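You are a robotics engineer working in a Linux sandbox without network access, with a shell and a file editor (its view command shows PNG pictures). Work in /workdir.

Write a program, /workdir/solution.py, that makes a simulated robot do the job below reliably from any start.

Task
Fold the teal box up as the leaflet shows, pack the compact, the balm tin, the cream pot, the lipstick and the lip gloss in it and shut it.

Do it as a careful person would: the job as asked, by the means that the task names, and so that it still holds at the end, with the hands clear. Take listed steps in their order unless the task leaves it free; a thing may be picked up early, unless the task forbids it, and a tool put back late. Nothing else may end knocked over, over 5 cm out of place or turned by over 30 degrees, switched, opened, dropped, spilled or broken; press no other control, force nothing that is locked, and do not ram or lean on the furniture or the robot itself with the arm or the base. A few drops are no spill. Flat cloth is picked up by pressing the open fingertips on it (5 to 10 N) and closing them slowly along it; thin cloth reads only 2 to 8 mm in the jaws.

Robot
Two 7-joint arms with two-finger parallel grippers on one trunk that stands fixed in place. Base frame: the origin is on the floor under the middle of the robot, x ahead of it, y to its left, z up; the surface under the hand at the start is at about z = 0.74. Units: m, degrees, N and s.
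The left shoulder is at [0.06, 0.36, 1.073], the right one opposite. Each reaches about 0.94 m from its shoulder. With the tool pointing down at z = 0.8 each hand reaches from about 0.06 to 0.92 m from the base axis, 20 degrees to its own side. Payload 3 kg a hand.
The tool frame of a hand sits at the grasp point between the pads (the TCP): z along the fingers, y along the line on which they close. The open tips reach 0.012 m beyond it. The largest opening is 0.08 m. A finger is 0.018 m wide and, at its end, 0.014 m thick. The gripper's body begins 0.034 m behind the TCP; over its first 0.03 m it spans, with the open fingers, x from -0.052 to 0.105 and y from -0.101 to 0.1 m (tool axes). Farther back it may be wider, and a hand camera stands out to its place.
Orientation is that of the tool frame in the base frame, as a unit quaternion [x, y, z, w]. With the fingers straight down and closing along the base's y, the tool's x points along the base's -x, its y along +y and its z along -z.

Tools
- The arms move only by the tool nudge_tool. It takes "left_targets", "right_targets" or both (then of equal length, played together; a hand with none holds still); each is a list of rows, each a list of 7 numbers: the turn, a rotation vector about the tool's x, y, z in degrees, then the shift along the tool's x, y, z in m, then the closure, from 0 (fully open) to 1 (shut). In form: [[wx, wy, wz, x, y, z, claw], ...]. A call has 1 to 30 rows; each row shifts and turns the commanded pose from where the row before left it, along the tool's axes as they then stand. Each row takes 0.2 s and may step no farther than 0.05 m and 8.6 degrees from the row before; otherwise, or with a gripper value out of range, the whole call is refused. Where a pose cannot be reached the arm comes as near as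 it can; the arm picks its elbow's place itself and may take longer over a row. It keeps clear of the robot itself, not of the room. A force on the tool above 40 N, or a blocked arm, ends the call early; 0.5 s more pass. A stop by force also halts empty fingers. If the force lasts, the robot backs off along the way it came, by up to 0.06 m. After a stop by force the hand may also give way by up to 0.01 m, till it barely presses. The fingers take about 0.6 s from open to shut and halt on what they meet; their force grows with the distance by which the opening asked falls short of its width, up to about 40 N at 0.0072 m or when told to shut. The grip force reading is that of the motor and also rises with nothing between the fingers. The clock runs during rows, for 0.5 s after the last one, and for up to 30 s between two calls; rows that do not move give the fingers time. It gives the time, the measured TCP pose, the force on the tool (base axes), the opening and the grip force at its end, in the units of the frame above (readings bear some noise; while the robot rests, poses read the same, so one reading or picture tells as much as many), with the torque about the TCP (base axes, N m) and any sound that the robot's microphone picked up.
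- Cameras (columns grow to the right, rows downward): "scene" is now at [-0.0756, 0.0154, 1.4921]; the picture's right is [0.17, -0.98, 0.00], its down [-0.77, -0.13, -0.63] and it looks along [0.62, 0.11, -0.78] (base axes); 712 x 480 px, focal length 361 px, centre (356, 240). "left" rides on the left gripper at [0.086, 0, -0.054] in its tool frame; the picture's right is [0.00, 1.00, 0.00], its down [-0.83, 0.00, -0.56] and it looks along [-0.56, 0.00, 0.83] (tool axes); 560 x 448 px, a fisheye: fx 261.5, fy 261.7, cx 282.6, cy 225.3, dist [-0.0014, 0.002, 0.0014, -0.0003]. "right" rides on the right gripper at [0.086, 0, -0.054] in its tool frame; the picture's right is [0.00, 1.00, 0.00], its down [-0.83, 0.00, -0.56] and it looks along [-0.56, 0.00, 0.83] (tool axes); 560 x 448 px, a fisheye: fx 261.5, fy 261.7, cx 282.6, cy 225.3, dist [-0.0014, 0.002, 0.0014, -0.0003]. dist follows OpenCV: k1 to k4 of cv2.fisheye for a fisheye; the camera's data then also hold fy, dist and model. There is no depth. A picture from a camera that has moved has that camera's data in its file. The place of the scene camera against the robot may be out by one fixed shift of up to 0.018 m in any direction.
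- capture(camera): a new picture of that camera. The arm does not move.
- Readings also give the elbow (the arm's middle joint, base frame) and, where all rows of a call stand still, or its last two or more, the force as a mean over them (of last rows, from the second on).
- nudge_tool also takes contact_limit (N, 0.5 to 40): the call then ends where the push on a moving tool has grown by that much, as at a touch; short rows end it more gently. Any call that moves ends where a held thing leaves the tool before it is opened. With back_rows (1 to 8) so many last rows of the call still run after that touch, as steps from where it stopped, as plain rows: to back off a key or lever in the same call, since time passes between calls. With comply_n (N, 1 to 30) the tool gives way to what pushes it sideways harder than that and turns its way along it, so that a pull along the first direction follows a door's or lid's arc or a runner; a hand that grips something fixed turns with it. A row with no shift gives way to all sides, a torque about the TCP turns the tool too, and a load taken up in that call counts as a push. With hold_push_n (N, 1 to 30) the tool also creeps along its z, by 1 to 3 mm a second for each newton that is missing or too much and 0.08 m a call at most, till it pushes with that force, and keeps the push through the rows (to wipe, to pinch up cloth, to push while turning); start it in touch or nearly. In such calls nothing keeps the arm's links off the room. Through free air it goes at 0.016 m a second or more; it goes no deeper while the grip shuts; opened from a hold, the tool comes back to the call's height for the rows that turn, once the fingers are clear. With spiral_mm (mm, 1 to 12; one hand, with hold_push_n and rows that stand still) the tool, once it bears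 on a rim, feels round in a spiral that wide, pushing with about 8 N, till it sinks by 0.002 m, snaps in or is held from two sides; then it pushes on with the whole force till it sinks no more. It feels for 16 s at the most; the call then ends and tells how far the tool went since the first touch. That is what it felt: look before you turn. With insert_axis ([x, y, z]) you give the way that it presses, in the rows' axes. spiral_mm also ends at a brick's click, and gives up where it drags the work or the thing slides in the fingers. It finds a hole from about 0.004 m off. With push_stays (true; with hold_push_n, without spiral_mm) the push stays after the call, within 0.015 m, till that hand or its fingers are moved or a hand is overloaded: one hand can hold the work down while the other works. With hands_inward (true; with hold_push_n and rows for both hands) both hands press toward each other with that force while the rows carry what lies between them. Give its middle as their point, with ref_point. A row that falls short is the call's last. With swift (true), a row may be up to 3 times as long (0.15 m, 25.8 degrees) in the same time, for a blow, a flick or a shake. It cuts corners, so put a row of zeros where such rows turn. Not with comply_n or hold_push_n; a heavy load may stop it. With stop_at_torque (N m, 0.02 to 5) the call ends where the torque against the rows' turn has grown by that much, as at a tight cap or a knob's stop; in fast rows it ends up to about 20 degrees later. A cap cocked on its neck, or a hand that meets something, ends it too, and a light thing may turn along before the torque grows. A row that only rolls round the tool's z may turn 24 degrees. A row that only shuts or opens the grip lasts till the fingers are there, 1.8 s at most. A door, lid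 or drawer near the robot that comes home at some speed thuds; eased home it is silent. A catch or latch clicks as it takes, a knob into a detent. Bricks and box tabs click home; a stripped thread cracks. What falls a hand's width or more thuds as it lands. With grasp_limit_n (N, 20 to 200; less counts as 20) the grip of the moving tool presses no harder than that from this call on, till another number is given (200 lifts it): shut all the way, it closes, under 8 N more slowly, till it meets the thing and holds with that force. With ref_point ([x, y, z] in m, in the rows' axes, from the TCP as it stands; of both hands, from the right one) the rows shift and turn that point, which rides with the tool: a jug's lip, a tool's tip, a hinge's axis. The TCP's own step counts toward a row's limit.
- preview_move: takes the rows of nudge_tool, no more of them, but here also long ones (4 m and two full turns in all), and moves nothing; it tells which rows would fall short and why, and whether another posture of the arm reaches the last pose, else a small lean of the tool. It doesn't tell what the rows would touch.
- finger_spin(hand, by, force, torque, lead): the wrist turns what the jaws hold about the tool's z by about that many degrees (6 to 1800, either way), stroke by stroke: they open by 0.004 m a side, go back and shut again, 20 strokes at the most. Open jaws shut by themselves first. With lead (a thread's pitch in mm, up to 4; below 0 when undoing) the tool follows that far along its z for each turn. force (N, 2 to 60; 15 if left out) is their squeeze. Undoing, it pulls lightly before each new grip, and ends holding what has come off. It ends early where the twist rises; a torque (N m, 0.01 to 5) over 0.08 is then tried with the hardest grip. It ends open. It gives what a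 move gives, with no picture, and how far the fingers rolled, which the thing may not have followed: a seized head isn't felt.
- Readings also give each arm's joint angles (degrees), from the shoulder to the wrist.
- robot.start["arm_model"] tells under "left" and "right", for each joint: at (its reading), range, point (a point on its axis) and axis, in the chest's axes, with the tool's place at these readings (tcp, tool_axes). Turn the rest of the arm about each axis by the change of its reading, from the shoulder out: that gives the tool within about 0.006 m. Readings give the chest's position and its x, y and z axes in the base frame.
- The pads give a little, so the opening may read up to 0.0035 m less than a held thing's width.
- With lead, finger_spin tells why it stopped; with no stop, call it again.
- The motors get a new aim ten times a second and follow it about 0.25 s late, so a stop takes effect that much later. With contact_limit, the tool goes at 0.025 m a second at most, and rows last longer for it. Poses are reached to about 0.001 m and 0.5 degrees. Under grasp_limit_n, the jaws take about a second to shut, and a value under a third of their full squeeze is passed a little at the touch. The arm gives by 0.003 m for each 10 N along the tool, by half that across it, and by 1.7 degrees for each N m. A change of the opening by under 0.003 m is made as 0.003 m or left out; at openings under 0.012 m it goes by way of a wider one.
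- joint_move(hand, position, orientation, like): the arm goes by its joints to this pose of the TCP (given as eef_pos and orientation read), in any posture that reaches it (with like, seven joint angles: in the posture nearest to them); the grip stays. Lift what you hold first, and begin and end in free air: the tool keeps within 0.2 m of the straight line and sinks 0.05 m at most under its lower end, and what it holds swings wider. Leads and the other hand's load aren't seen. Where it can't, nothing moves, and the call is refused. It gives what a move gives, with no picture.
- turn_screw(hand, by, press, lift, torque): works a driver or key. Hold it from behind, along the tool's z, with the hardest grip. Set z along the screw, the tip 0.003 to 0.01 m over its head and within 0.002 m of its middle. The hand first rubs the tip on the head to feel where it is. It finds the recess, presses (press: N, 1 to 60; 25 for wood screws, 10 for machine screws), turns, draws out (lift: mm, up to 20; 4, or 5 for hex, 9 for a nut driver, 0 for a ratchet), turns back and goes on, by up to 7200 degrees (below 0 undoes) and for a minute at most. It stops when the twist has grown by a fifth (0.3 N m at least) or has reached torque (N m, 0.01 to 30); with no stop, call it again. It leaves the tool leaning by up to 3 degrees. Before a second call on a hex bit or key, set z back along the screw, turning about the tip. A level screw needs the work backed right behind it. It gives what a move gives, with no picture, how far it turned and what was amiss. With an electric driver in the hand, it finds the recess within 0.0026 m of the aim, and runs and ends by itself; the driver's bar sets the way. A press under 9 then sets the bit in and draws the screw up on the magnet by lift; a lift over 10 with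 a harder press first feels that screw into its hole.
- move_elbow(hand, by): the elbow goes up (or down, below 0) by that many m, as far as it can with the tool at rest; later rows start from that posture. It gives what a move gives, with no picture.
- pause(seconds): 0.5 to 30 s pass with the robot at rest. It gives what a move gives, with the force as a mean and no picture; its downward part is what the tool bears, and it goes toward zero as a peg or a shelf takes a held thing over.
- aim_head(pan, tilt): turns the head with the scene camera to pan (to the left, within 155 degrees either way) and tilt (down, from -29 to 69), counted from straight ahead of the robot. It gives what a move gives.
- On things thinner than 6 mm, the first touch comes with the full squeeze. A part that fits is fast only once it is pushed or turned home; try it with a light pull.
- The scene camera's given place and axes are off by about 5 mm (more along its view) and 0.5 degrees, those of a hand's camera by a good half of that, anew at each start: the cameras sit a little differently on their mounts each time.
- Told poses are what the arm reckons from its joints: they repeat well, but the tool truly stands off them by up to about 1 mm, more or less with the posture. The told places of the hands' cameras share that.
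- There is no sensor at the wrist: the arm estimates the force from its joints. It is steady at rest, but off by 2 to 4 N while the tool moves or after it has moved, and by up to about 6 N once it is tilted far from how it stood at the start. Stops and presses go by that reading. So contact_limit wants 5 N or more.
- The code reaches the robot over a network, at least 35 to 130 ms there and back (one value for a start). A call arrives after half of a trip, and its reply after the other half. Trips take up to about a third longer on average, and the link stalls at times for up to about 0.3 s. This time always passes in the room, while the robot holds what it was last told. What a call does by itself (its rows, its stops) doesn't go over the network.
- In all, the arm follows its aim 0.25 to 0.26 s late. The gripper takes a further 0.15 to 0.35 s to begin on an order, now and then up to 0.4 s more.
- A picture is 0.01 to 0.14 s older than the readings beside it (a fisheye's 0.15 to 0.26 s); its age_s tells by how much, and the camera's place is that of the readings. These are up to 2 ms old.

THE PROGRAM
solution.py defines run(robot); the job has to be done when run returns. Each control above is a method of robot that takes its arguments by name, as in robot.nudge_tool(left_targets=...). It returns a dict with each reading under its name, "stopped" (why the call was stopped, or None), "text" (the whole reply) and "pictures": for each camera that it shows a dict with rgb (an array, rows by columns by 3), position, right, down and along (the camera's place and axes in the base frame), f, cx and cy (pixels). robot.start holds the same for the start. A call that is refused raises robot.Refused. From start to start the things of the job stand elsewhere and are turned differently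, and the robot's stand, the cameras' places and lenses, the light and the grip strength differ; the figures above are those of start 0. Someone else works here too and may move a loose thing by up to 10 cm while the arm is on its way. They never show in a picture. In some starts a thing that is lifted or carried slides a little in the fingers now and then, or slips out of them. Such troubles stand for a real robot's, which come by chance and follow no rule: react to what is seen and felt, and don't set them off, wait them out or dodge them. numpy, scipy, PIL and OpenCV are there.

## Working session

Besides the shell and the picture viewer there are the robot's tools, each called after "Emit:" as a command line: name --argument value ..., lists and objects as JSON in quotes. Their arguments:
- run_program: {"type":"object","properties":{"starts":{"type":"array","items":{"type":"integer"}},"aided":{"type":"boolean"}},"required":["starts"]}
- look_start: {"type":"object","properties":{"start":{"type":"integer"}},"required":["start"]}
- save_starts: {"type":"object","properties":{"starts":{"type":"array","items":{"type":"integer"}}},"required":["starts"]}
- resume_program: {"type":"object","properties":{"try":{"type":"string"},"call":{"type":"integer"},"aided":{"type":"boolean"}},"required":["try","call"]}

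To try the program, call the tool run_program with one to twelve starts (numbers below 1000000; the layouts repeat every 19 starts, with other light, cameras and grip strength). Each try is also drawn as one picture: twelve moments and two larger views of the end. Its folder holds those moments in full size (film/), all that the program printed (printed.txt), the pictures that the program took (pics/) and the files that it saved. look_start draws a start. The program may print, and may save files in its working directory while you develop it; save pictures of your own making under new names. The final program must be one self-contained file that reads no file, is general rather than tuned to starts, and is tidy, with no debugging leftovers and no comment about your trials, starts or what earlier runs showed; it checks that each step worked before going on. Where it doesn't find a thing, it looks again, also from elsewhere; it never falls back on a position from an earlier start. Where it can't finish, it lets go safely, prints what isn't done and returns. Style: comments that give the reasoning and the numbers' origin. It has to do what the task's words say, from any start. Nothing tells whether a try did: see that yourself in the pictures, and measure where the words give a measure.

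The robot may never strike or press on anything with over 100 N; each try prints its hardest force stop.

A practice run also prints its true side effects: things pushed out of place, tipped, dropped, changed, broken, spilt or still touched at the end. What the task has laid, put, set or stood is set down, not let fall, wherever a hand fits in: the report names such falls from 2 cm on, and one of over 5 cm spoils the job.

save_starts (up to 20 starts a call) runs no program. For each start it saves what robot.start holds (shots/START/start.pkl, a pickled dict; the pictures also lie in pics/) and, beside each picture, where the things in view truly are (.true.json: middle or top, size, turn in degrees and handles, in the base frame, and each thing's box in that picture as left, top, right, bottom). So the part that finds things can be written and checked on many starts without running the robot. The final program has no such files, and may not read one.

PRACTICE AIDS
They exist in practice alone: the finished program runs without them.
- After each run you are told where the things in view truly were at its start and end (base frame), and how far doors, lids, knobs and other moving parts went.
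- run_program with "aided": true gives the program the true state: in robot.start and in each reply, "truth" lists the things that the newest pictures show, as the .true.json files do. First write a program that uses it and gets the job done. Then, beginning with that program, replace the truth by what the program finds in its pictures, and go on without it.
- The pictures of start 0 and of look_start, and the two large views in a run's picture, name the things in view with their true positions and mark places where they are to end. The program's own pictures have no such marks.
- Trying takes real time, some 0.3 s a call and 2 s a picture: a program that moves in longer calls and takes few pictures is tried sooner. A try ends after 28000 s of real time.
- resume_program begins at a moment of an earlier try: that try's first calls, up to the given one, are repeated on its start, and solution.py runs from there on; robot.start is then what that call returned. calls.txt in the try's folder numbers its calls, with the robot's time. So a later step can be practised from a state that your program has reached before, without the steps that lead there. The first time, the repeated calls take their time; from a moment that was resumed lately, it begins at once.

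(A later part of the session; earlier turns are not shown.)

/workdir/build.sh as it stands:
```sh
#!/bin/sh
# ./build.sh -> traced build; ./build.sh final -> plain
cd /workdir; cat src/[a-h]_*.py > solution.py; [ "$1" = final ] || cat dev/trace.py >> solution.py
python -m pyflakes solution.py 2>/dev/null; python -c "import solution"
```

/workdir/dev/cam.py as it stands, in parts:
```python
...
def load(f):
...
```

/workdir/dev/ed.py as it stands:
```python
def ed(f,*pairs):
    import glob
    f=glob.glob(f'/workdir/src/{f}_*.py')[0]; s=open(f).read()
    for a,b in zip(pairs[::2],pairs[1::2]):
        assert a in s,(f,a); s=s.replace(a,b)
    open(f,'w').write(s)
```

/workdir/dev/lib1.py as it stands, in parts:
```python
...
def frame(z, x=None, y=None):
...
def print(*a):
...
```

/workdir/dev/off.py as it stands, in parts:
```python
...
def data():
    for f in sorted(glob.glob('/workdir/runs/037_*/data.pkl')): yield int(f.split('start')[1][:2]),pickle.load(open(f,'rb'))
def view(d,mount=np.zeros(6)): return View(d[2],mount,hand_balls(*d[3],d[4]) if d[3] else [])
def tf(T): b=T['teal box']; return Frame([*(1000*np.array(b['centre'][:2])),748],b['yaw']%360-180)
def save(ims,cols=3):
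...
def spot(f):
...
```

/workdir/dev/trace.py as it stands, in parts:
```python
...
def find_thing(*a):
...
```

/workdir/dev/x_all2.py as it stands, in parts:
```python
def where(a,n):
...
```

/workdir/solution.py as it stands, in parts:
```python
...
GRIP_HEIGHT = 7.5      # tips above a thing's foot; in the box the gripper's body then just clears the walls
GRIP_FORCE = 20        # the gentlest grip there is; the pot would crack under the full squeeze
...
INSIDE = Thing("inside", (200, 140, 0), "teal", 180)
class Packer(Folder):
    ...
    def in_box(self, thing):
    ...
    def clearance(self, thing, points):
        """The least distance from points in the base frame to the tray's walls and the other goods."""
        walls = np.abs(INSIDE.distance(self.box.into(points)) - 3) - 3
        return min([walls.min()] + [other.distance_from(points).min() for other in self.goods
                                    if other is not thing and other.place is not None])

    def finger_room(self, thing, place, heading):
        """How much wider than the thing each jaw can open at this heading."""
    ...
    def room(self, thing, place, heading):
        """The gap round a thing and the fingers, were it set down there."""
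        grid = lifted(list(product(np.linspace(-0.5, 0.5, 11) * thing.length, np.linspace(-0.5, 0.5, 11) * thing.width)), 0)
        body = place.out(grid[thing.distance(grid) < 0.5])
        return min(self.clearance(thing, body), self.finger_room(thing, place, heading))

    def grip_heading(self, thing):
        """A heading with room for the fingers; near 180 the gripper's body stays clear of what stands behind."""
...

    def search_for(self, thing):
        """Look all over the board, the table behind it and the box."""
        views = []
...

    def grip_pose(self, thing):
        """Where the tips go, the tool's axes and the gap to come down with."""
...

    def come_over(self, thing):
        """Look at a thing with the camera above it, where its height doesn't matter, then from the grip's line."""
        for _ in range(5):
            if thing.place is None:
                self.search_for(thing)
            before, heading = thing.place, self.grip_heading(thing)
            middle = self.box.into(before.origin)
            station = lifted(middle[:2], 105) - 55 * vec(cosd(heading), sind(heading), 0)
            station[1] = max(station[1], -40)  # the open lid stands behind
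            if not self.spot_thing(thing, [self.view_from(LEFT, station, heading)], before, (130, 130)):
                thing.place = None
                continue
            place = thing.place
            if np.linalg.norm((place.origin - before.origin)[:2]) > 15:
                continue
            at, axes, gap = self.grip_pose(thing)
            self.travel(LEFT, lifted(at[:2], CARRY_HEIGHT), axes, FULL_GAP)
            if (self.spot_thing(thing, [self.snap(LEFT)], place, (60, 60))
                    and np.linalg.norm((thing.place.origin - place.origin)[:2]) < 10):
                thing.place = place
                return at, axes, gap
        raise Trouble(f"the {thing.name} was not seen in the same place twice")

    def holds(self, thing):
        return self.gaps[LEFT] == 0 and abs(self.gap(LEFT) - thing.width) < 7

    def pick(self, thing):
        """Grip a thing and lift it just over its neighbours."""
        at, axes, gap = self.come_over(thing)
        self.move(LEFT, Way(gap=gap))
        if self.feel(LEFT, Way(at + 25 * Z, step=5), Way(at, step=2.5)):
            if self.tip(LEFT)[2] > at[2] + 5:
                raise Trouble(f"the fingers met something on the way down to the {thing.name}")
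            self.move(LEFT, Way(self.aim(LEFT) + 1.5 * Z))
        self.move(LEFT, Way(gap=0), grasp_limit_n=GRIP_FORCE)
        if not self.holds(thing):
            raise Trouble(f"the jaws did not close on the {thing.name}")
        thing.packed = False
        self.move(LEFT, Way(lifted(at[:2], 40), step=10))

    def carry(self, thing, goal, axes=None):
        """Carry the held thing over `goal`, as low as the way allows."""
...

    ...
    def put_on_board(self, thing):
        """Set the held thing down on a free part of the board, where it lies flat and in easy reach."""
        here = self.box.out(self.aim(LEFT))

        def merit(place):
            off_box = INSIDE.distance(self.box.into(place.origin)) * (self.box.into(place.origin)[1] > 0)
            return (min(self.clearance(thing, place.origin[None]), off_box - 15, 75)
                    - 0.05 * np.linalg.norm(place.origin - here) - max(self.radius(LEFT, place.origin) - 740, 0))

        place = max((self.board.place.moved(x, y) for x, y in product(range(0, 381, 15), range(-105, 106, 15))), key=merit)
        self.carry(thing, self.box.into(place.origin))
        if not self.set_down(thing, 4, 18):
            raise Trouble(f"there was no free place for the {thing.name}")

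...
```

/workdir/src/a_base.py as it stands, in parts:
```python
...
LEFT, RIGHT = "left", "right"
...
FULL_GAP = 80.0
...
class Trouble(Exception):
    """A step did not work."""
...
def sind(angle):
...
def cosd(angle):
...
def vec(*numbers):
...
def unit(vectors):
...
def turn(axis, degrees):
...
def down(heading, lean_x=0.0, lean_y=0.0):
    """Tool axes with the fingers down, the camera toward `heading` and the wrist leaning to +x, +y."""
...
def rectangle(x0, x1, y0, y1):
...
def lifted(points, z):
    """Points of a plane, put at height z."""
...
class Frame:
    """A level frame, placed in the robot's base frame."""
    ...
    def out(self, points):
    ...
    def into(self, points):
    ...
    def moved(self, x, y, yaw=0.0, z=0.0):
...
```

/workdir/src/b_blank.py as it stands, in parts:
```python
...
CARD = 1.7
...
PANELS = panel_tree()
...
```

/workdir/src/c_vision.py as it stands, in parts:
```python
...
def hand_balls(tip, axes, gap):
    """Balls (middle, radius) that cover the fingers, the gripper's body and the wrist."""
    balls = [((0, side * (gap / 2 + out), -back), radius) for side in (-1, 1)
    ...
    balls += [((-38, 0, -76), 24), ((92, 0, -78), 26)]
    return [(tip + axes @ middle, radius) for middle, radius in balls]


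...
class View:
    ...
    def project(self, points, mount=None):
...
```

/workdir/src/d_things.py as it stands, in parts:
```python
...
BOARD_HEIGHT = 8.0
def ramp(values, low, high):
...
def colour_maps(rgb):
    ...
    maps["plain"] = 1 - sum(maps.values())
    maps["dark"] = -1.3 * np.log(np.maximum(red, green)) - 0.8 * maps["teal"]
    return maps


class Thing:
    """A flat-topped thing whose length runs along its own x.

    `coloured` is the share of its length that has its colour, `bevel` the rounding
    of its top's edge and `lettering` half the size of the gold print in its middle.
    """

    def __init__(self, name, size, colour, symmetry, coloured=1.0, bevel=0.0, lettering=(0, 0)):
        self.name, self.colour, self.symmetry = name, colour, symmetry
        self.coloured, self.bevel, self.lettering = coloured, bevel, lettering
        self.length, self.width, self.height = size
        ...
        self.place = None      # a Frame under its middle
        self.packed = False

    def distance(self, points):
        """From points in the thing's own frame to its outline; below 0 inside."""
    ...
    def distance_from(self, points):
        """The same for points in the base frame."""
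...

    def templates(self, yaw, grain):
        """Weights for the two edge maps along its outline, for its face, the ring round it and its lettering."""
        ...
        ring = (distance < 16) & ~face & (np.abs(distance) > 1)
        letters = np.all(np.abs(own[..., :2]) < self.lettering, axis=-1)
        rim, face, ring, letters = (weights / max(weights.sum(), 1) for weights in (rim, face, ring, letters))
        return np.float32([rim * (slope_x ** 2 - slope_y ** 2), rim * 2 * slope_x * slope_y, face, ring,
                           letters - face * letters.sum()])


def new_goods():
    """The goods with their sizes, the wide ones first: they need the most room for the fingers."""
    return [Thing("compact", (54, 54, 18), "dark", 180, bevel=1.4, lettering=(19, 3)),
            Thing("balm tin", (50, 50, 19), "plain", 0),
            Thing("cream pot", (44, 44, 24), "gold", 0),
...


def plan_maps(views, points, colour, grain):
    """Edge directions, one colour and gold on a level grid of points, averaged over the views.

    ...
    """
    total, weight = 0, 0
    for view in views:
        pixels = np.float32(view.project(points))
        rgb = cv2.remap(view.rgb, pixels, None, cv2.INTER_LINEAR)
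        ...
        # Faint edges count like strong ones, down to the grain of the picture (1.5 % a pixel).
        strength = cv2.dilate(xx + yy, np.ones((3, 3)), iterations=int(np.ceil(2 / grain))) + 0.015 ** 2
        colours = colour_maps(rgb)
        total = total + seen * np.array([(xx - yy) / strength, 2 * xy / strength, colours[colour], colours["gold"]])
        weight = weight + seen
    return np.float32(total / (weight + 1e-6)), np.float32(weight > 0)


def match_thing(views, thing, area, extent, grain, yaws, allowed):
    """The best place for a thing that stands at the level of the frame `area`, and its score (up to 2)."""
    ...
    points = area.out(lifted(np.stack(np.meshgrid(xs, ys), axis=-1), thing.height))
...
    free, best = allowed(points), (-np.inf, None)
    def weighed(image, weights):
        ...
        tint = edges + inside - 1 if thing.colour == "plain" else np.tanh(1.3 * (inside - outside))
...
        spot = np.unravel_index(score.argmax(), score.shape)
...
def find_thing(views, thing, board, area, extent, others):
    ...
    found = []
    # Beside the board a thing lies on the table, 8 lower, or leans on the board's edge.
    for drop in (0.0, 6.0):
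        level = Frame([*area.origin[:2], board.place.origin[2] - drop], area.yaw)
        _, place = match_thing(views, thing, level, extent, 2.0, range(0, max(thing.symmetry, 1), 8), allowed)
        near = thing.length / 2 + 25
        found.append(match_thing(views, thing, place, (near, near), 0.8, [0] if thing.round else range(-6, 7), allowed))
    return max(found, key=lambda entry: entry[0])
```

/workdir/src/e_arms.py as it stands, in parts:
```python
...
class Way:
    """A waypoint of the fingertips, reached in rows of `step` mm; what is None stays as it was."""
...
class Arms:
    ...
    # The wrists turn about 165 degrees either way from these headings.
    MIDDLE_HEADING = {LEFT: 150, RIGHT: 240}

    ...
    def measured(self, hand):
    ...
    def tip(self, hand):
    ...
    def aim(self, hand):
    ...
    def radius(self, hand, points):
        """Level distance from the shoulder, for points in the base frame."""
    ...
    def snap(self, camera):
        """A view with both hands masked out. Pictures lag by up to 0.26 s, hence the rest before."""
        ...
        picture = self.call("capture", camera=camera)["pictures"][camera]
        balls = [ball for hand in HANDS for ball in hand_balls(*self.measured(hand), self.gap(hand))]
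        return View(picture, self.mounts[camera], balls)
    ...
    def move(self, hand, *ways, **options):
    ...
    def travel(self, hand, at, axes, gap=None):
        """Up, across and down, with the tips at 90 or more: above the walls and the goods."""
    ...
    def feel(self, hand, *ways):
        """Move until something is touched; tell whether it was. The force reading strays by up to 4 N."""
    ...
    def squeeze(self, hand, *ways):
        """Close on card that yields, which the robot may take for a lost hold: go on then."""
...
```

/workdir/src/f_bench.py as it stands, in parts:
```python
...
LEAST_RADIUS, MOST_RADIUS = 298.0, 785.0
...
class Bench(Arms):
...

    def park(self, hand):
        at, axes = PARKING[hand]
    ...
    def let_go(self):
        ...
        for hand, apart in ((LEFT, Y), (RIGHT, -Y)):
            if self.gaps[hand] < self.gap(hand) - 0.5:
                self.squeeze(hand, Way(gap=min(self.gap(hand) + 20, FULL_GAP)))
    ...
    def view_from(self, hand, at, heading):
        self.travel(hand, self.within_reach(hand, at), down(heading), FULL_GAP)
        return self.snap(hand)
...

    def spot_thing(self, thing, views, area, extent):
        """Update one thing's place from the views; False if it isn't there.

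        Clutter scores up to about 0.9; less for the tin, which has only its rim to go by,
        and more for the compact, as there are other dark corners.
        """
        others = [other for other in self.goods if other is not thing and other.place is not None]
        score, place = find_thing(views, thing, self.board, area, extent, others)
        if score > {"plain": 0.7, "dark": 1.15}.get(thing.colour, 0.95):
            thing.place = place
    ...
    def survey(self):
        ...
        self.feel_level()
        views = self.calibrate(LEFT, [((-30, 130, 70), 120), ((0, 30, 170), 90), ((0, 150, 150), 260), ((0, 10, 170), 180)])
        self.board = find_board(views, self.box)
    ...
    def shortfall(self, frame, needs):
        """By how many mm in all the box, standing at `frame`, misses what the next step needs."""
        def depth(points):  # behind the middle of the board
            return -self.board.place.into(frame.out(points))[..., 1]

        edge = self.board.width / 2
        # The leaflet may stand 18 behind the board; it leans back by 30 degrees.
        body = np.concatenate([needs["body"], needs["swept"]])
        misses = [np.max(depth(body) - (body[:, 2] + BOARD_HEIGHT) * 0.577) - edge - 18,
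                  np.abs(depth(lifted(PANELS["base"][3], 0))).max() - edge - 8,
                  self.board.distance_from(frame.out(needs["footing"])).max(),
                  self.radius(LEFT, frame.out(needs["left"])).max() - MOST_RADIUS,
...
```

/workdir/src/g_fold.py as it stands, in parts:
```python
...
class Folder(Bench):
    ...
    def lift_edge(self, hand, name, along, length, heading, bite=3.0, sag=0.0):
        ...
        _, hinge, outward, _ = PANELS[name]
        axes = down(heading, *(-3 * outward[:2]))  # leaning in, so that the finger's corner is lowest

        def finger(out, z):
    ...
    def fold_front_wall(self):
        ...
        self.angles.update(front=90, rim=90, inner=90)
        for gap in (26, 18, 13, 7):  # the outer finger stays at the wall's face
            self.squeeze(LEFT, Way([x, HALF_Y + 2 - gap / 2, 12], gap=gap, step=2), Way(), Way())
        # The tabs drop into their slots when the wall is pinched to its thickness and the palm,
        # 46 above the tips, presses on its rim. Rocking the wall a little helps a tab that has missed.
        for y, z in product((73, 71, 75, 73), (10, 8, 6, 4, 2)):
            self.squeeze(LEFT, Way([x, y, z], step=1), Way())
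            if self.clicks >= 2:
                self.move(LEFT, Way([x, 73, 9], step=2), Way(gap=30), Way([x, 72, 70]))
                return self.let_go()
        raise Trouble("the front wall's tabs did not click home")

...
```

View /workdir/m.png

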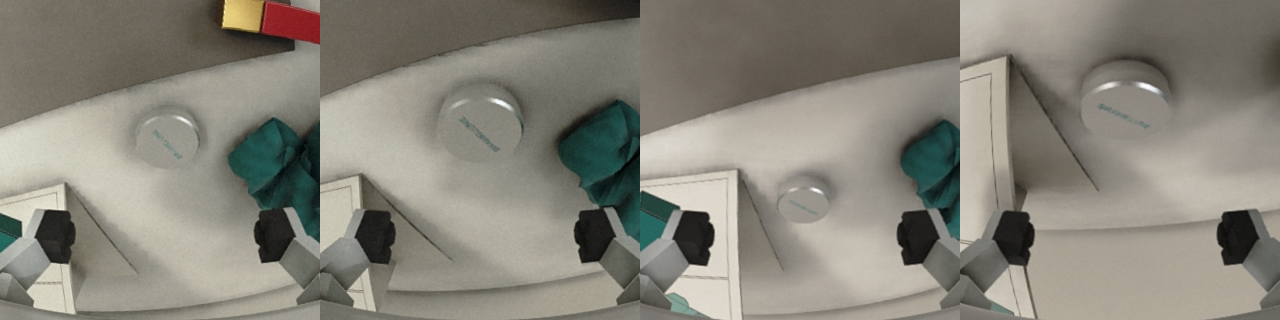

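```bash
cd /workdir && python - <<'E'
exec(open('dev/ed.py').read())
ed('d','''    maps["dark"] = -1.3 * np.log(np.maximum(red, green)) - 0.8 * maps["teal"]
''','''    maps["dark"] = -1.3 * np.log(np.maximum(red, green)) - 0.8 * maps["teal"]
    maps["bluish"] = 4 * ramp(warm, 0.06, -0.08)  # thin teal print on metal is only this faint
''',
'''and `lettering` half the size of the gold print in its middle.''','''and `ink` the colour of the lettering across its middle.''',
'bevel=0.0, lettering=(0, 0)):','bevel=0.0, ink=None):',
'self.lettering = coloured, bevel, lettering','self.ink = coloured, bevel, ink',
'np.all(np.abs(own[..., :2]) < self.lettering, axis=-1)','np.all(np.abs(own[..., :2]) < [0.34 * self.length, 3], axis=-1)',
'''(weights / max(weights.sum(), 1) for''','''(weights / weights.sum() for''',
'''face, ring,
                           letters - face * letters.sum()])''','''face, ring, letters - face])''',
'lettering=(19, 3))','ink="gold")',
'Thing("balm tin", (50, 50, 19), "plain", 0)','Thing("balm tin", (50, 50, 19), "plain", 0, bevel=0.7, ink="bluish")',
'def plan_maps(views, points, colour, grain):','def plan_maps(views, points, thing, grain):',
'Edge directions, one colour and gold on','Edge directions and a thing\'s colour and ink on',
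'''        total = total + seen * np.array([(xx - yy) / strength, 2 * xy / strength, colours[colour], colours["gold"]])
''','''        ink = colours.get(thing.ink, np.zeros_like(seen))
        total = total + seen * np.array([(xx - yy) / strength, 2 * xy / strength, colours[thing.colour], ink])
''',
'(straight, slanted, colour, gold), seen = plan_maps(views, points, thing.colour, grain)','(straight, slanted, colour, ink), seen = plan_maps(views, points, thing, grain)',
'''        score = np.where(free & (shown > 0.6), edges + tint + weighed(gold, letters), -1)''',
'''        lettering = np.minimum(weighed(ink, letters), np.clip(edges, 0, 0.6))  # it counts only within an outline
        score = np.where(free & (shown > 0.6), edges + tint + lettering, -1)''',
'''    def templates(self, yaw, grain):''','''    def footprint(self, place):
        """Points all over it, in the base frame, if it stood at `place`."""
        grid = lifted(list(product(np.linspace(-0.5, 0.5, 11), repeat=2)), 0) * [self.length, self.width, 0]
        return place.out(grid[self.distance(grid) < 0.5])

    def templates(self, yaw, grain):''',
'''    # Beside the board a thing lies on the table, 8 lower, or leans on the board's edge.
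    for drop in (0.0, 6.0):
        level = Frame([*area.origin[:2], board.place.origin[2] - drop], area.yaw)
        _, place = match_thing(views, thing, level, extent, 2.0, range(0, max(thing.symmetry, 1), 8), allowed)
        near = thing.length / 2 + 25
        found.append(match_thing(views, thing, place, (near, near), 0.8, [0] if thing.round else range(-6, 7), allowed))
''','''    turns, near = thing.symmetry or 180 * bool(thing.ink), [thing.length / 2 + 25] * 2
    for drop in (0.0, BOARD_HEIGHT):
        level = Frame([*area.origin[:2], board.place.origin[2] - drop], area.yaw)
        _, place = match_thing(views, thing, level, extent, 2.0, range(0, turns + 1, 8), allowed)
        if board.distance_from(thing.footprint(place)).min() < 0:
            place = place.moved(0, 0, z=drop * 0.6)  # it leans on the board's edge
        found.append(match_thing(views, thing, place, near, 0.8, range(-6, 7) if turns else [0], allowed))
''')
ed('h','''        grid = lifted(list(product(np.linspace(-0.5, 0.5, 11) * thing.length, np.linspace(-0.5, 0.5, 11) * thing.width)), 0)
        body = place.out(grid[thing.distance(grid) < 0.5])
        return min(self.clearance(thing, body),''','''        return min(self.clearance(thing, thing.footprint(place)),''')
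E
cp /tmp/M.pkl dev/M.pkl
cat > dev/t_items.py <<'E'
exec(open('/workdir/dev/off.py').read())
M=pickle.load(open('/workdir/dev/M.pkl','rb'))
def trial(views,g,board,area,ext,c,others):
    big=Thing('',(110,110,0),'',0); big.place=Frame(c); r=find_thing(views,g,board,area,ext,others)
    return f"{r[0]:.2f}/{np.linalg.norm((r[1].origin-c)[:2]):.1f}({find_thing(views,g,board,area,ext,others+[big])[0]:.2f})"
if sys.argv[1].isdigit():
  k=int(sys.argv[1])
  for s,D in data():
    T={}
    for d in D: T.update(d[5])
    V={i:view(D[i],M[s,LEFT]) for i in (4,7,8,9,10+2*k,11+2*k)}
    board=Thing("board", (880, 340, 0), "dark", 180); board.place=Frame([*(1000*np.array(T['kit board']['centre'][:2])),748],90)
    G=new_goods()
    for g in G: g.place=Frame(1000*np.array(T[g.name]['centre']),T[g.name]['yaw'])
    g=G.pop(k); c=g.place.origin
    print(s,trial([V[i] for i in (4,7,8,9)],g,board,board.place.moved(260,-50),(240,240),c,G),*[trial([V[i+2*k]],g,board,Frame(c),(130,130),c,G) for i in (10,11)])
else:
  for f in sys.argv[1:]:
    views,t,board,area,ext,goods,b=spot(f); g=[g for g in new_goods() if g.name==t.name][0]
    print(f.split('start')[1][:-4],len(views),trial(views,g,board,area,ext,1000*np.array(b['centre']),[o for o in goods if o.name!=t.name and o.place]),end=' | ')
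E
(python dev/t_items.py 1 > /tmp/a & python dev/t_items.py $(ls runs/042_start6/spot*tin.pkl | head -8) $(ls runs/042_start17/spot*tin.pkl | head -6) runs/042_start{13,2,7}/spot*.pkl > /tmp/b; wait); cat /tmp/a /tmp/b
```

```text
21 1.84/1.0(0.51) 1.35/1.9(0.46) 1.55/1.4(0.69)
22 1.65/4.9(0.44) 1.24/2.9(0.43) 1.13/1.8(0.60)
24 2.18/2.2(0.47) 2.21/3.3(0.32) 2.09/2.6(0.34)
25 1.30/3.5(0.45) 1.38/2.5(0.45) 1.26/1.4(0.43)
27 1.97/1.3(0.53) 2.21/1.3(0.66) 2.18/2.0(0.57)
32 1.60/1.7(0.39) 1.73/1.9(0.49) 1.60/1.3(0.58)
34 2.20/0.6(0.39) 2.20/0.6(0.32) 2.13/0.6(0.33)
35 1.86/2.4(0.50) 1.86/2.2(0.33) 2.02/0.6(0.58)
36 1.15/5.6(0.44) 1.23/4.6(0.57) 1.28/1.0(0.58)
38 2.15/0.9(0.49) 2.14/1.3(0.43) 2.11/1.4(0.36)
6/spot338_tin 1 1.05/1.5(0.43) | 6/spot359_tin 7 1.22/2.2(0.42) | 6/spot365_tin 1 0.94/1.7(0.36) | 6/spot371_tin 1 0.91/1.4(0.33) | 6/spot377_tin 1 0.98/1.7(0.34) | 6/spot383_tin 1 0.91/1.4(0.32) | 6/spot398_tin 1 0.97/1.7(0.32) | 6/spot404_tin 1 1.03/1.3(0.27) | 17/spot336_tin 1 0.99/25.3(0.35) | 17/spot339_tin 1 1.18/2.3(0.45) | 17/spot342_tin 1 0.86/3.6(0.42) | 17/spot345_tin 1 1.16/2.3(0.56) | 17/spot348_tin 1 0.81/3.1(0.44) | 17/spot351_tin 1 0.97/2.8(0.58) | 13/spot330_act 1 1.85/5.2(0.93) | 13/spot333_act 1 0.90/3.9(0.41) | 13/spot336_act 1 0.84/153.6(0.84) | 13/spot360_act 1 1.80/5.3(0.65) | 2/spot471_oss 1 1.55/2.0(0.80) | 7/spot403_pot 1 1.71/2.3(0.16) | 
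```

```bash
cd /workdir && cat > dev/show_spot.py <<'E'
exec(open('/workdir/dev/off.py').read())
ims=[]
for f in sys.argv[1:]:
    views,t,board,area,ext,goods,b=spot(f); g=[g for g in new_goods() if g.name==t.name][0]
    sc,pl=find_thing(views,g,board,area,ext,[]); c=1000*np.array(b['centre']); F=Frame(c-[0,0,g.height/2],pl.yaw); l=np.arange(-60,60,0.5)
    P=F.out(lifted(np.stack(np.meshgrid(l,l),-1),g.height)); im=cv2.remap(np.float32(views[0].picture['rgb']),np.float32(views[0].project(P)),None,1)
    im[np.abs(g.distance(pl.into(P)))<0.3]=(255,0,0); ims.append(im)
save(ims,len(ims))
E
python dev/show_spot.py runs/042_start13/spot3[36]0_act.pkl
```

```text
(no output)
```

View /workdir/m.png

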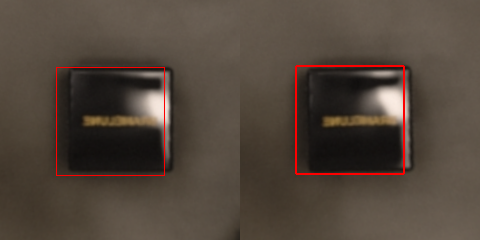

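```bash
cd /workdir && python - <<'E'
exec(open('dev/ed.py').read())
ed('d','''    total, weight = 0, 0
''','''    total, weight = 0, 0
    reach = 5 if thing.colour == "dark" else 2  # within this, the strongest edge drowns the others
''','np.ceil(2 / grain)','np.ceil(reach / grain)')
E
(python dev/t_items.py 0 > /tmp/a & python dev/t_items.py runs/042_start13/spot*.pkl > /tmp/b; python dev/t_items.py 4 >> /tmp/b;  wait); cat /tmp/a /tmp/b
```

```text
21 1.46/2.3(0.78) 1.63/2.0(0.93) 1.69/0.4(0.81)
22 1.42/5.2(0.80) 1.51/1.5(0.86) 1.44/1.4(0.82)
24 1.67/3.4(0.87) 1.69/2.5(0.63) 1.47/1.7(0.70)
25 1.81/2.1(0.78) 1.75/2.1(0.91) 1.74/1.9(0.89)
27 1.86/1.4(0.93) 1.86/0.8(0.57) 1.44/1.3(0.83)
32 1.52/0.8(0.80) 1.88/1.1(0.63) 1.35/1.2(0.50)
34 1.78/2.0(0.70) 1.76/0.8(0.89) 1.31/0.0(0.78)
35 1.36/2.7(0.72) 1.95/2.0(0.73) 1.22/1.4(0.87)
36 1.85/1.8(0.70) 1.66/1.0(0.51) 1.38/1.1(0.66)
38 1.59/1.1(0.75) 1.64/0.8(0.66) 1.61/1.2(0.70)
13/spot330_act 1 1.65/0.8(0.86) | 13/spot333_act 1 0.84/4.7(0.38) | 13/spot336_act 1 0.84/157.9(0.84) | 13/spot360_act 1 1.59/0.9(0.63) | 21 1.46/1.3(0.66) 1.60/1.9(0.93) 1.58/0.7(0.97)
22 1.60/0.6(0.88) 1.74/0.3(0.86) 1.48/1.4(0.81)
24 1.69/1.7(0.81) 1.63/3.1(0.80) 1.54/2.6(0.79)
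25 1.62/1.1(0.82) 1.67/2.2(0.85) 1.62/1.7(0.59)
27 1.57/0.2(0.72) 1.62/0.3(0.90) 1.56/3.7(0.85)
32 1.58/0.6(0.52) 1.57/0.3(0.47) 1.50/1.8(0.55)
34 1.60/0.6(0.79) 1.71/0.8(0.84) 1.65/0.8(0.89)
35 1.71/0.9(0.87) 1.74/1.7(0.91) 1.78/0.6(1.00)
36 1.64/0.6(0.94) 1.48/1.2(0.85) 1.40/34.0(0.88)
38 1.74/0.5(0.91) 1.60/1.1(0.79) 1.69/1.4(0.85)
```

```bash
cd /workdir && python - <<'E'
exec(open('dev/ed.py').read())
ed('c','''"""Balls (middle, radius) that cover the fingers, the gripper's body and the wrist."""''','''"""Middles and radii of balls that cover the fingers (the first six), the gripper's body and the wrist."""''',
'''    return [(tip + axes @ middle, radius) for middle, radius in balls]''','''    middles, radii = map(np.array, zip(*balls))
    return tip + middles @ axes.T, radii''')
ed('e','for ball in hand_balls(*self.measured(hand), self.gap(hand))]','for ball in zip(*hand_balls(*self.measured(hand), self.gap(hand)))]',
'{LEFT: 150, RIGHT: 240}','{LEFT: 120, RIGHT: 240}')
ed('d','''        self.packed = False
''','''        self.packed = False
        self.blocked = []      # headings at which the hand met something on its way to it
''')
ed('f','''            if self.gaps[hand] < self.gap(hand) - 0.5:''','''            if 0.4 < self.gap(hand) < 15 or self.gaps[hand] < self.gap(hand) - 0.5:''',
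'''    def park(self, hand):''','''    def overreach(self, points, radii=0.0):
        """How far points in the base frame reach into the room that the leaflet may take.

        Its foot may stand as close as 18 behind the board, and it leans back by 30 degrees.
        """
        _, nearness, z = self.board.place.into(points).T
        return np.max(radii - nearness - (z + BOARD_HEIGHT) * np.tan(np.radians(30))) - self.board.width / 2 - 18

    def before_leaflet(self, at, axes):
        """The point `at`, drawn toward the robot till a hand there can't touch the leaflet."""
        if self.board is None:
            return at
        excess = self.overreach(*hand_balls(self.box.out(at), self.box.axes @ axes, FULL_GAP))
        return at + max(excess, 0) * self.board.place.axes[:, 1] @ self.box.axes

    def park(self, hand):''',
'''        self.travel(hand, self.within_reach(hand, at), down(heading), FULL_GAP)''','''        axes = down(heading)
        self.travel(hand, self.within_reach(hand, self.before_leaflet(at, axes)), axes, FULL_GAP)''',
'''        Clutter scores up to about 0.9; less for the tin, which has only its rim to go by,
        and more for the compact, as there are other dark corners.
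''','''        Clutter scores up to about 1.0, and up to 0.7 for the tin, which has no colour to go by.
''',
'''{"plain": 0.7, "dark": 1.15}.get(thing.colour, 0.95)''','''(0.72 if thing.colour == "plain" else 1.05)''',
'''((0, 150, 150), 260)''','''((0, 150, 150), 240)''',
'''        def depth(points):  # behind the middle of the board
            return -self.board.place.into(frame.out(points))[..., 1]

        edge = self.board.width / 2
        # The leaflet may stand 18 behind the board; it leans back by 30 degrees.
        body = np.concatenate([needs["body"], needs["swept"]])
        misses = [np.max(depth(body) - (body[:, 2] + BOARD_HEIGHT) * 0.577) - edge - 18,
                  np.abs(depth(lifted(PANELS["base"][3], 0))).max() - edge - 8,
''','''        misses = [self.overreach(frame.out(np.concatenate([needs["body"], needs["swept"]]))),
                  self.board.distance_from(frame.out(lifted(PANELS["base"][3], 0))).max() - 8,
''')
ed('g','''        axes = down(heading, *(-3 * outward[:2]))  # leaning in, so that the finger's corner is lowest
''','''        # Leaning in puts the finger on its corner; lying flat, its end would chatter on the board.
        axes = down(heading, *(-6 * outward[:2]))
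''',
'''        # 46 above the tips, presses on its rim. Rocking the wall a little helps a tab that has missed.
        for y, z in product((73, 71, 75, 73), (10, 8, 6, 4, 2)):
            self.squeeze(LEFT, Way([x, y, z], step=1), Way())
            if self.clicks >= 2:
                self.move(LEFT, Way([x, 73, 9], step=2), Way(gap=30), Way([x, 72, 70]))
                return self.let_go()
''','''        # 46 above the tips, presses on its rim. Tabs that stick on the base need a harder pinch.
        for gap in (6.5, 5, 3.5, 2, 0):
            self.squeeze(LEFT, Way([x, 70, 12], gap=13, step=2), Way(), Way())
            self.squeeze(LEFT, Way([x, 73, 12], gap=gap, step=2), Way(), Way())
            for z in (10, 8, 6, 4, 2):
                self.squeeze(LEFT, Way([x, 73, z], step=1), Way())
                if self.clicks >= 2:
                    self.move(LEFT, Way([x, 73, z + 2]), Way(gap=30), Way([x, 72, 70]))
                    return self.let_go()
''','for gap in (26, 18, 13, 7):','for gap in (26, 18):')
s=open('src/h_pack.py').read()
a=s.index('    def grip_heading('); b=s.index('    def search_for(')
s=s[:a]+'''    def headroom(self, thing, at, axes):
        """How far the gripper's body and camera stay over the board and the other goods."""
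        middles, radii = (values[6:] for values in hand_balls(self.box.out(at), self.box.axes @ axes, 0))
        tops = [other.height * (other.distance_from(middles) < radii) for other in self.others(thing)]
        return np.min(self.box.into(middles)[:, 2] - radii - np.max([0 * radii, *tops], axis=0))

    def grip_pose(self, thing, heading):
        """Where the tips go, the tool's axes and the gap to come down with."""
        gap = thing.width + 2 * np.clip(self.finger_room(thing, thing.place, heading) / 2, 3, 10)
        at = self.box.into(thing.place.origin) + GRIP_HEIGHT * Z
        # Leaning toward the shoulder adds reach, and takes the gripper's body away from the leaflet.
        lean = max((self.radius(LEFT, thing.place.origin) - MOST_RADIUS + 5) / 3,
                   6 * len(thing.blocked) * (self.overreach(thing.place.origin[None]) > -60))
        inward = unit((self.box.into(self.shoulders[LEFT]) - at) * [1, 1, 0])
        axes = turn(np.cross(Z, inward), min(lean, 30)) @ down(heading)
        corners = lifted(rectangle(-12, 12, -gap / 2 - 16, gap / 2 + 16), 0) @ axes.T
        ground = np.where(self.board.distance_from(self.box.out(at + corners)) < 4, 0, -BOARD_HEIGHT)
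        at[2] = max(at[2] + CARD * self.in_box(thing), np.max(ground - corners[:, 2]) + 2)
        return at, axes, gap

    def grip_heading(self, thing):
        """A heading with room for the hand; near 165 the gripper's body lies across the leaflet's way."""
        def merit(heading):
            at, axes, _ = self.grip_pose(thing, heading)
            return (min(self.finger_room(thing, thing.place, heading), 14) + min(self.headroom(thing, at, axes), 8)
                    - 0.03 * abs(heading - 165) - 8 * sum(cosd(heading - other) ** 2 for other in thing.blocked))

        step = 15 if thing.round else 90 if thing.length == thing.width else 180
        first = 0 if thing.round else (thing.place.yaw - self.box.yaw + 15) % step
        return max(np.arange(first - 15, 240, step), key=merit)

'''+s[b:]
a=s.index('    def grip_pose(self, thing):'); b=s.index('    def carry(')
s=s[:a]+'''    def come_over(self, thing):
        """Look at a thing with the camera above it, where its height doesn't matter, then from the grip's line.

        Returns the heading to grip it with.
        """
        def shift(before):  # of its coloured part, which is seen best
            middle = (thing.coloured - 1) / 2 * thing.length * X
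            return np.linalg.norm((thing.place.out(middle) - before.out(middle))[:2])

        for _ in range(5):
            if thing.place is None:
                self.search_for(thing)
            before, heading = thing.place, self.grip_heading(thing)
            station = lifted(self.box.into(before.origin)[:2], 105) - 55 * vec(cosd(heading), sind(heading), 0)
            station[1] = max(station[1], -40)  # the open lid stands behind
            if not self.spot_thing(thing, [self.view_from(LEFT, station, heading)], before, (160, 160)):
                thing.place = None
            elif shift(before) < 15:
                place, heading = thing.place, self.grip_heading(thing)
                at, axes, _ = self.grip_pose(thing, heading)
                self.travel(LEFT, self.before_leaflet(at - 60 * axes[:, 2], axes), axes, FULL_GAP)
                if self.spot_thing(thing, [self.snap(LEFT)], place, (160, 160)) and shift(place) < 10:
                    thing.place = place
                    return heading
        raise Trouble(f"the {thing.name} was not seen in the same place twice")

    def holds(self, thing):
        return self.gaps[LEFT] == 0 and abs(self.gap(LEFT) - thing.width) < 7

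    def pick(self, thing):
        """Grip a thing and lift it just over its neighbours."""
        heading = self.come_over(thing)
        (at, axes, gap), start = self.grip_pose(thing, heading), self.aim(LEFT)
        above = at - 34 * axes[:, 2]
        self.move(LEFT, Way(gap=gap))
        if self.feel(LEFT, Way(above, step=5), Way(at, step=2.5)):
            if self.tip(LEFT)[2] > at[2] + 5:
                thing.blocked.append(heading)
                self.move(LEFT, Way(self.aim(LEFT) - 30 * axes[:, 2], step=8), Way(start, step=15))
                raise Trouble(f"the hand met something on the way down to the {thing.name}")
            self.move(LEFT, Way(self.aim(LEFT) + 1.5 * Z))
        self.move(LEFT, Way(gap=0), grasp_limit_n=GRIP_FORCE)
        if not self.holds(thing):
            raise Trouble(f"the jaws did not close on the {thing.name}")
        thing.packed, thing.blocked = False, []
        self.move(LEFT, Way(above, step=10), Way(self.before_leaflet(above, axes), step=20))

'''+s[b:]
open('src/h_pack.py','w').write(s)
ed('h','''[other.distance_from(points).min() for other in self.goods
                                    if other is not thing and other.place is not None])''','''[other.distance_from(points).min() for other in self.others(thing)])''',
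'''        here = self.box.out(self.aim(LEFT))

        def merit(place):
            off_box = INSIDE.distance(self.box.into(place.origin)) * (self.box.into(place.origin)[1] > 0)
            return (min(self.clearance(thing, place.origin[None]), off_box - 15, 75)
                    - 0.05 * np.linalg.norm(place.origin - here) - max(self.radius(LEFT, place.origin) - 740, 0))

        place = max((self.board.place.moved(x, y) for x, y in product(range(0, 381, 15), range(-105, 106, 15))), key=merit)
        self.carry(thing, self.box.into(place.origin))
''','''        def merit(at):
            point, axes = self.box.out(at), self.box.axes.T @ self.aims[LEFT][1]
            return (min(self.clearance(thing, point[None]), INSIDE.distance(at) * (at[1] > 0) - 15, 75)
                    + 3 * min(self.headroom(thing, at + GRIP_HEIGHT * Z, axes), 8)
                    - 0.05 * np.linalg.norm(at - self.aim(LEFT)) - max(self.radius(LEFT, point) - 740, 0))

        spots = self.board.place.out(lifted(list(product(range(0, 381, 15), range(-105, 106, 15))), 0))
        self.carry(thing, max(self.box.into(spots), key=merit))
''')
ed('f','''    def spot_thing(self''','''    def others(self, thing):
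        return [other for other in self.goods if other is not thing and other.place is not None]

    def spot_thing(self''','''        others = [other for other in self.goods if other is not thing and other.place is not None]
''','','area, extent, others)','area, extent, self.others(thing))')
s=open('dev/off.py').read().replace('hand_balls(*d[3],d[4])','zip(*hand_balls(*d[3],d[4]))'); open('dev/off.py','w').write(s)
E
./build.sh
```

```text
(no output)
```

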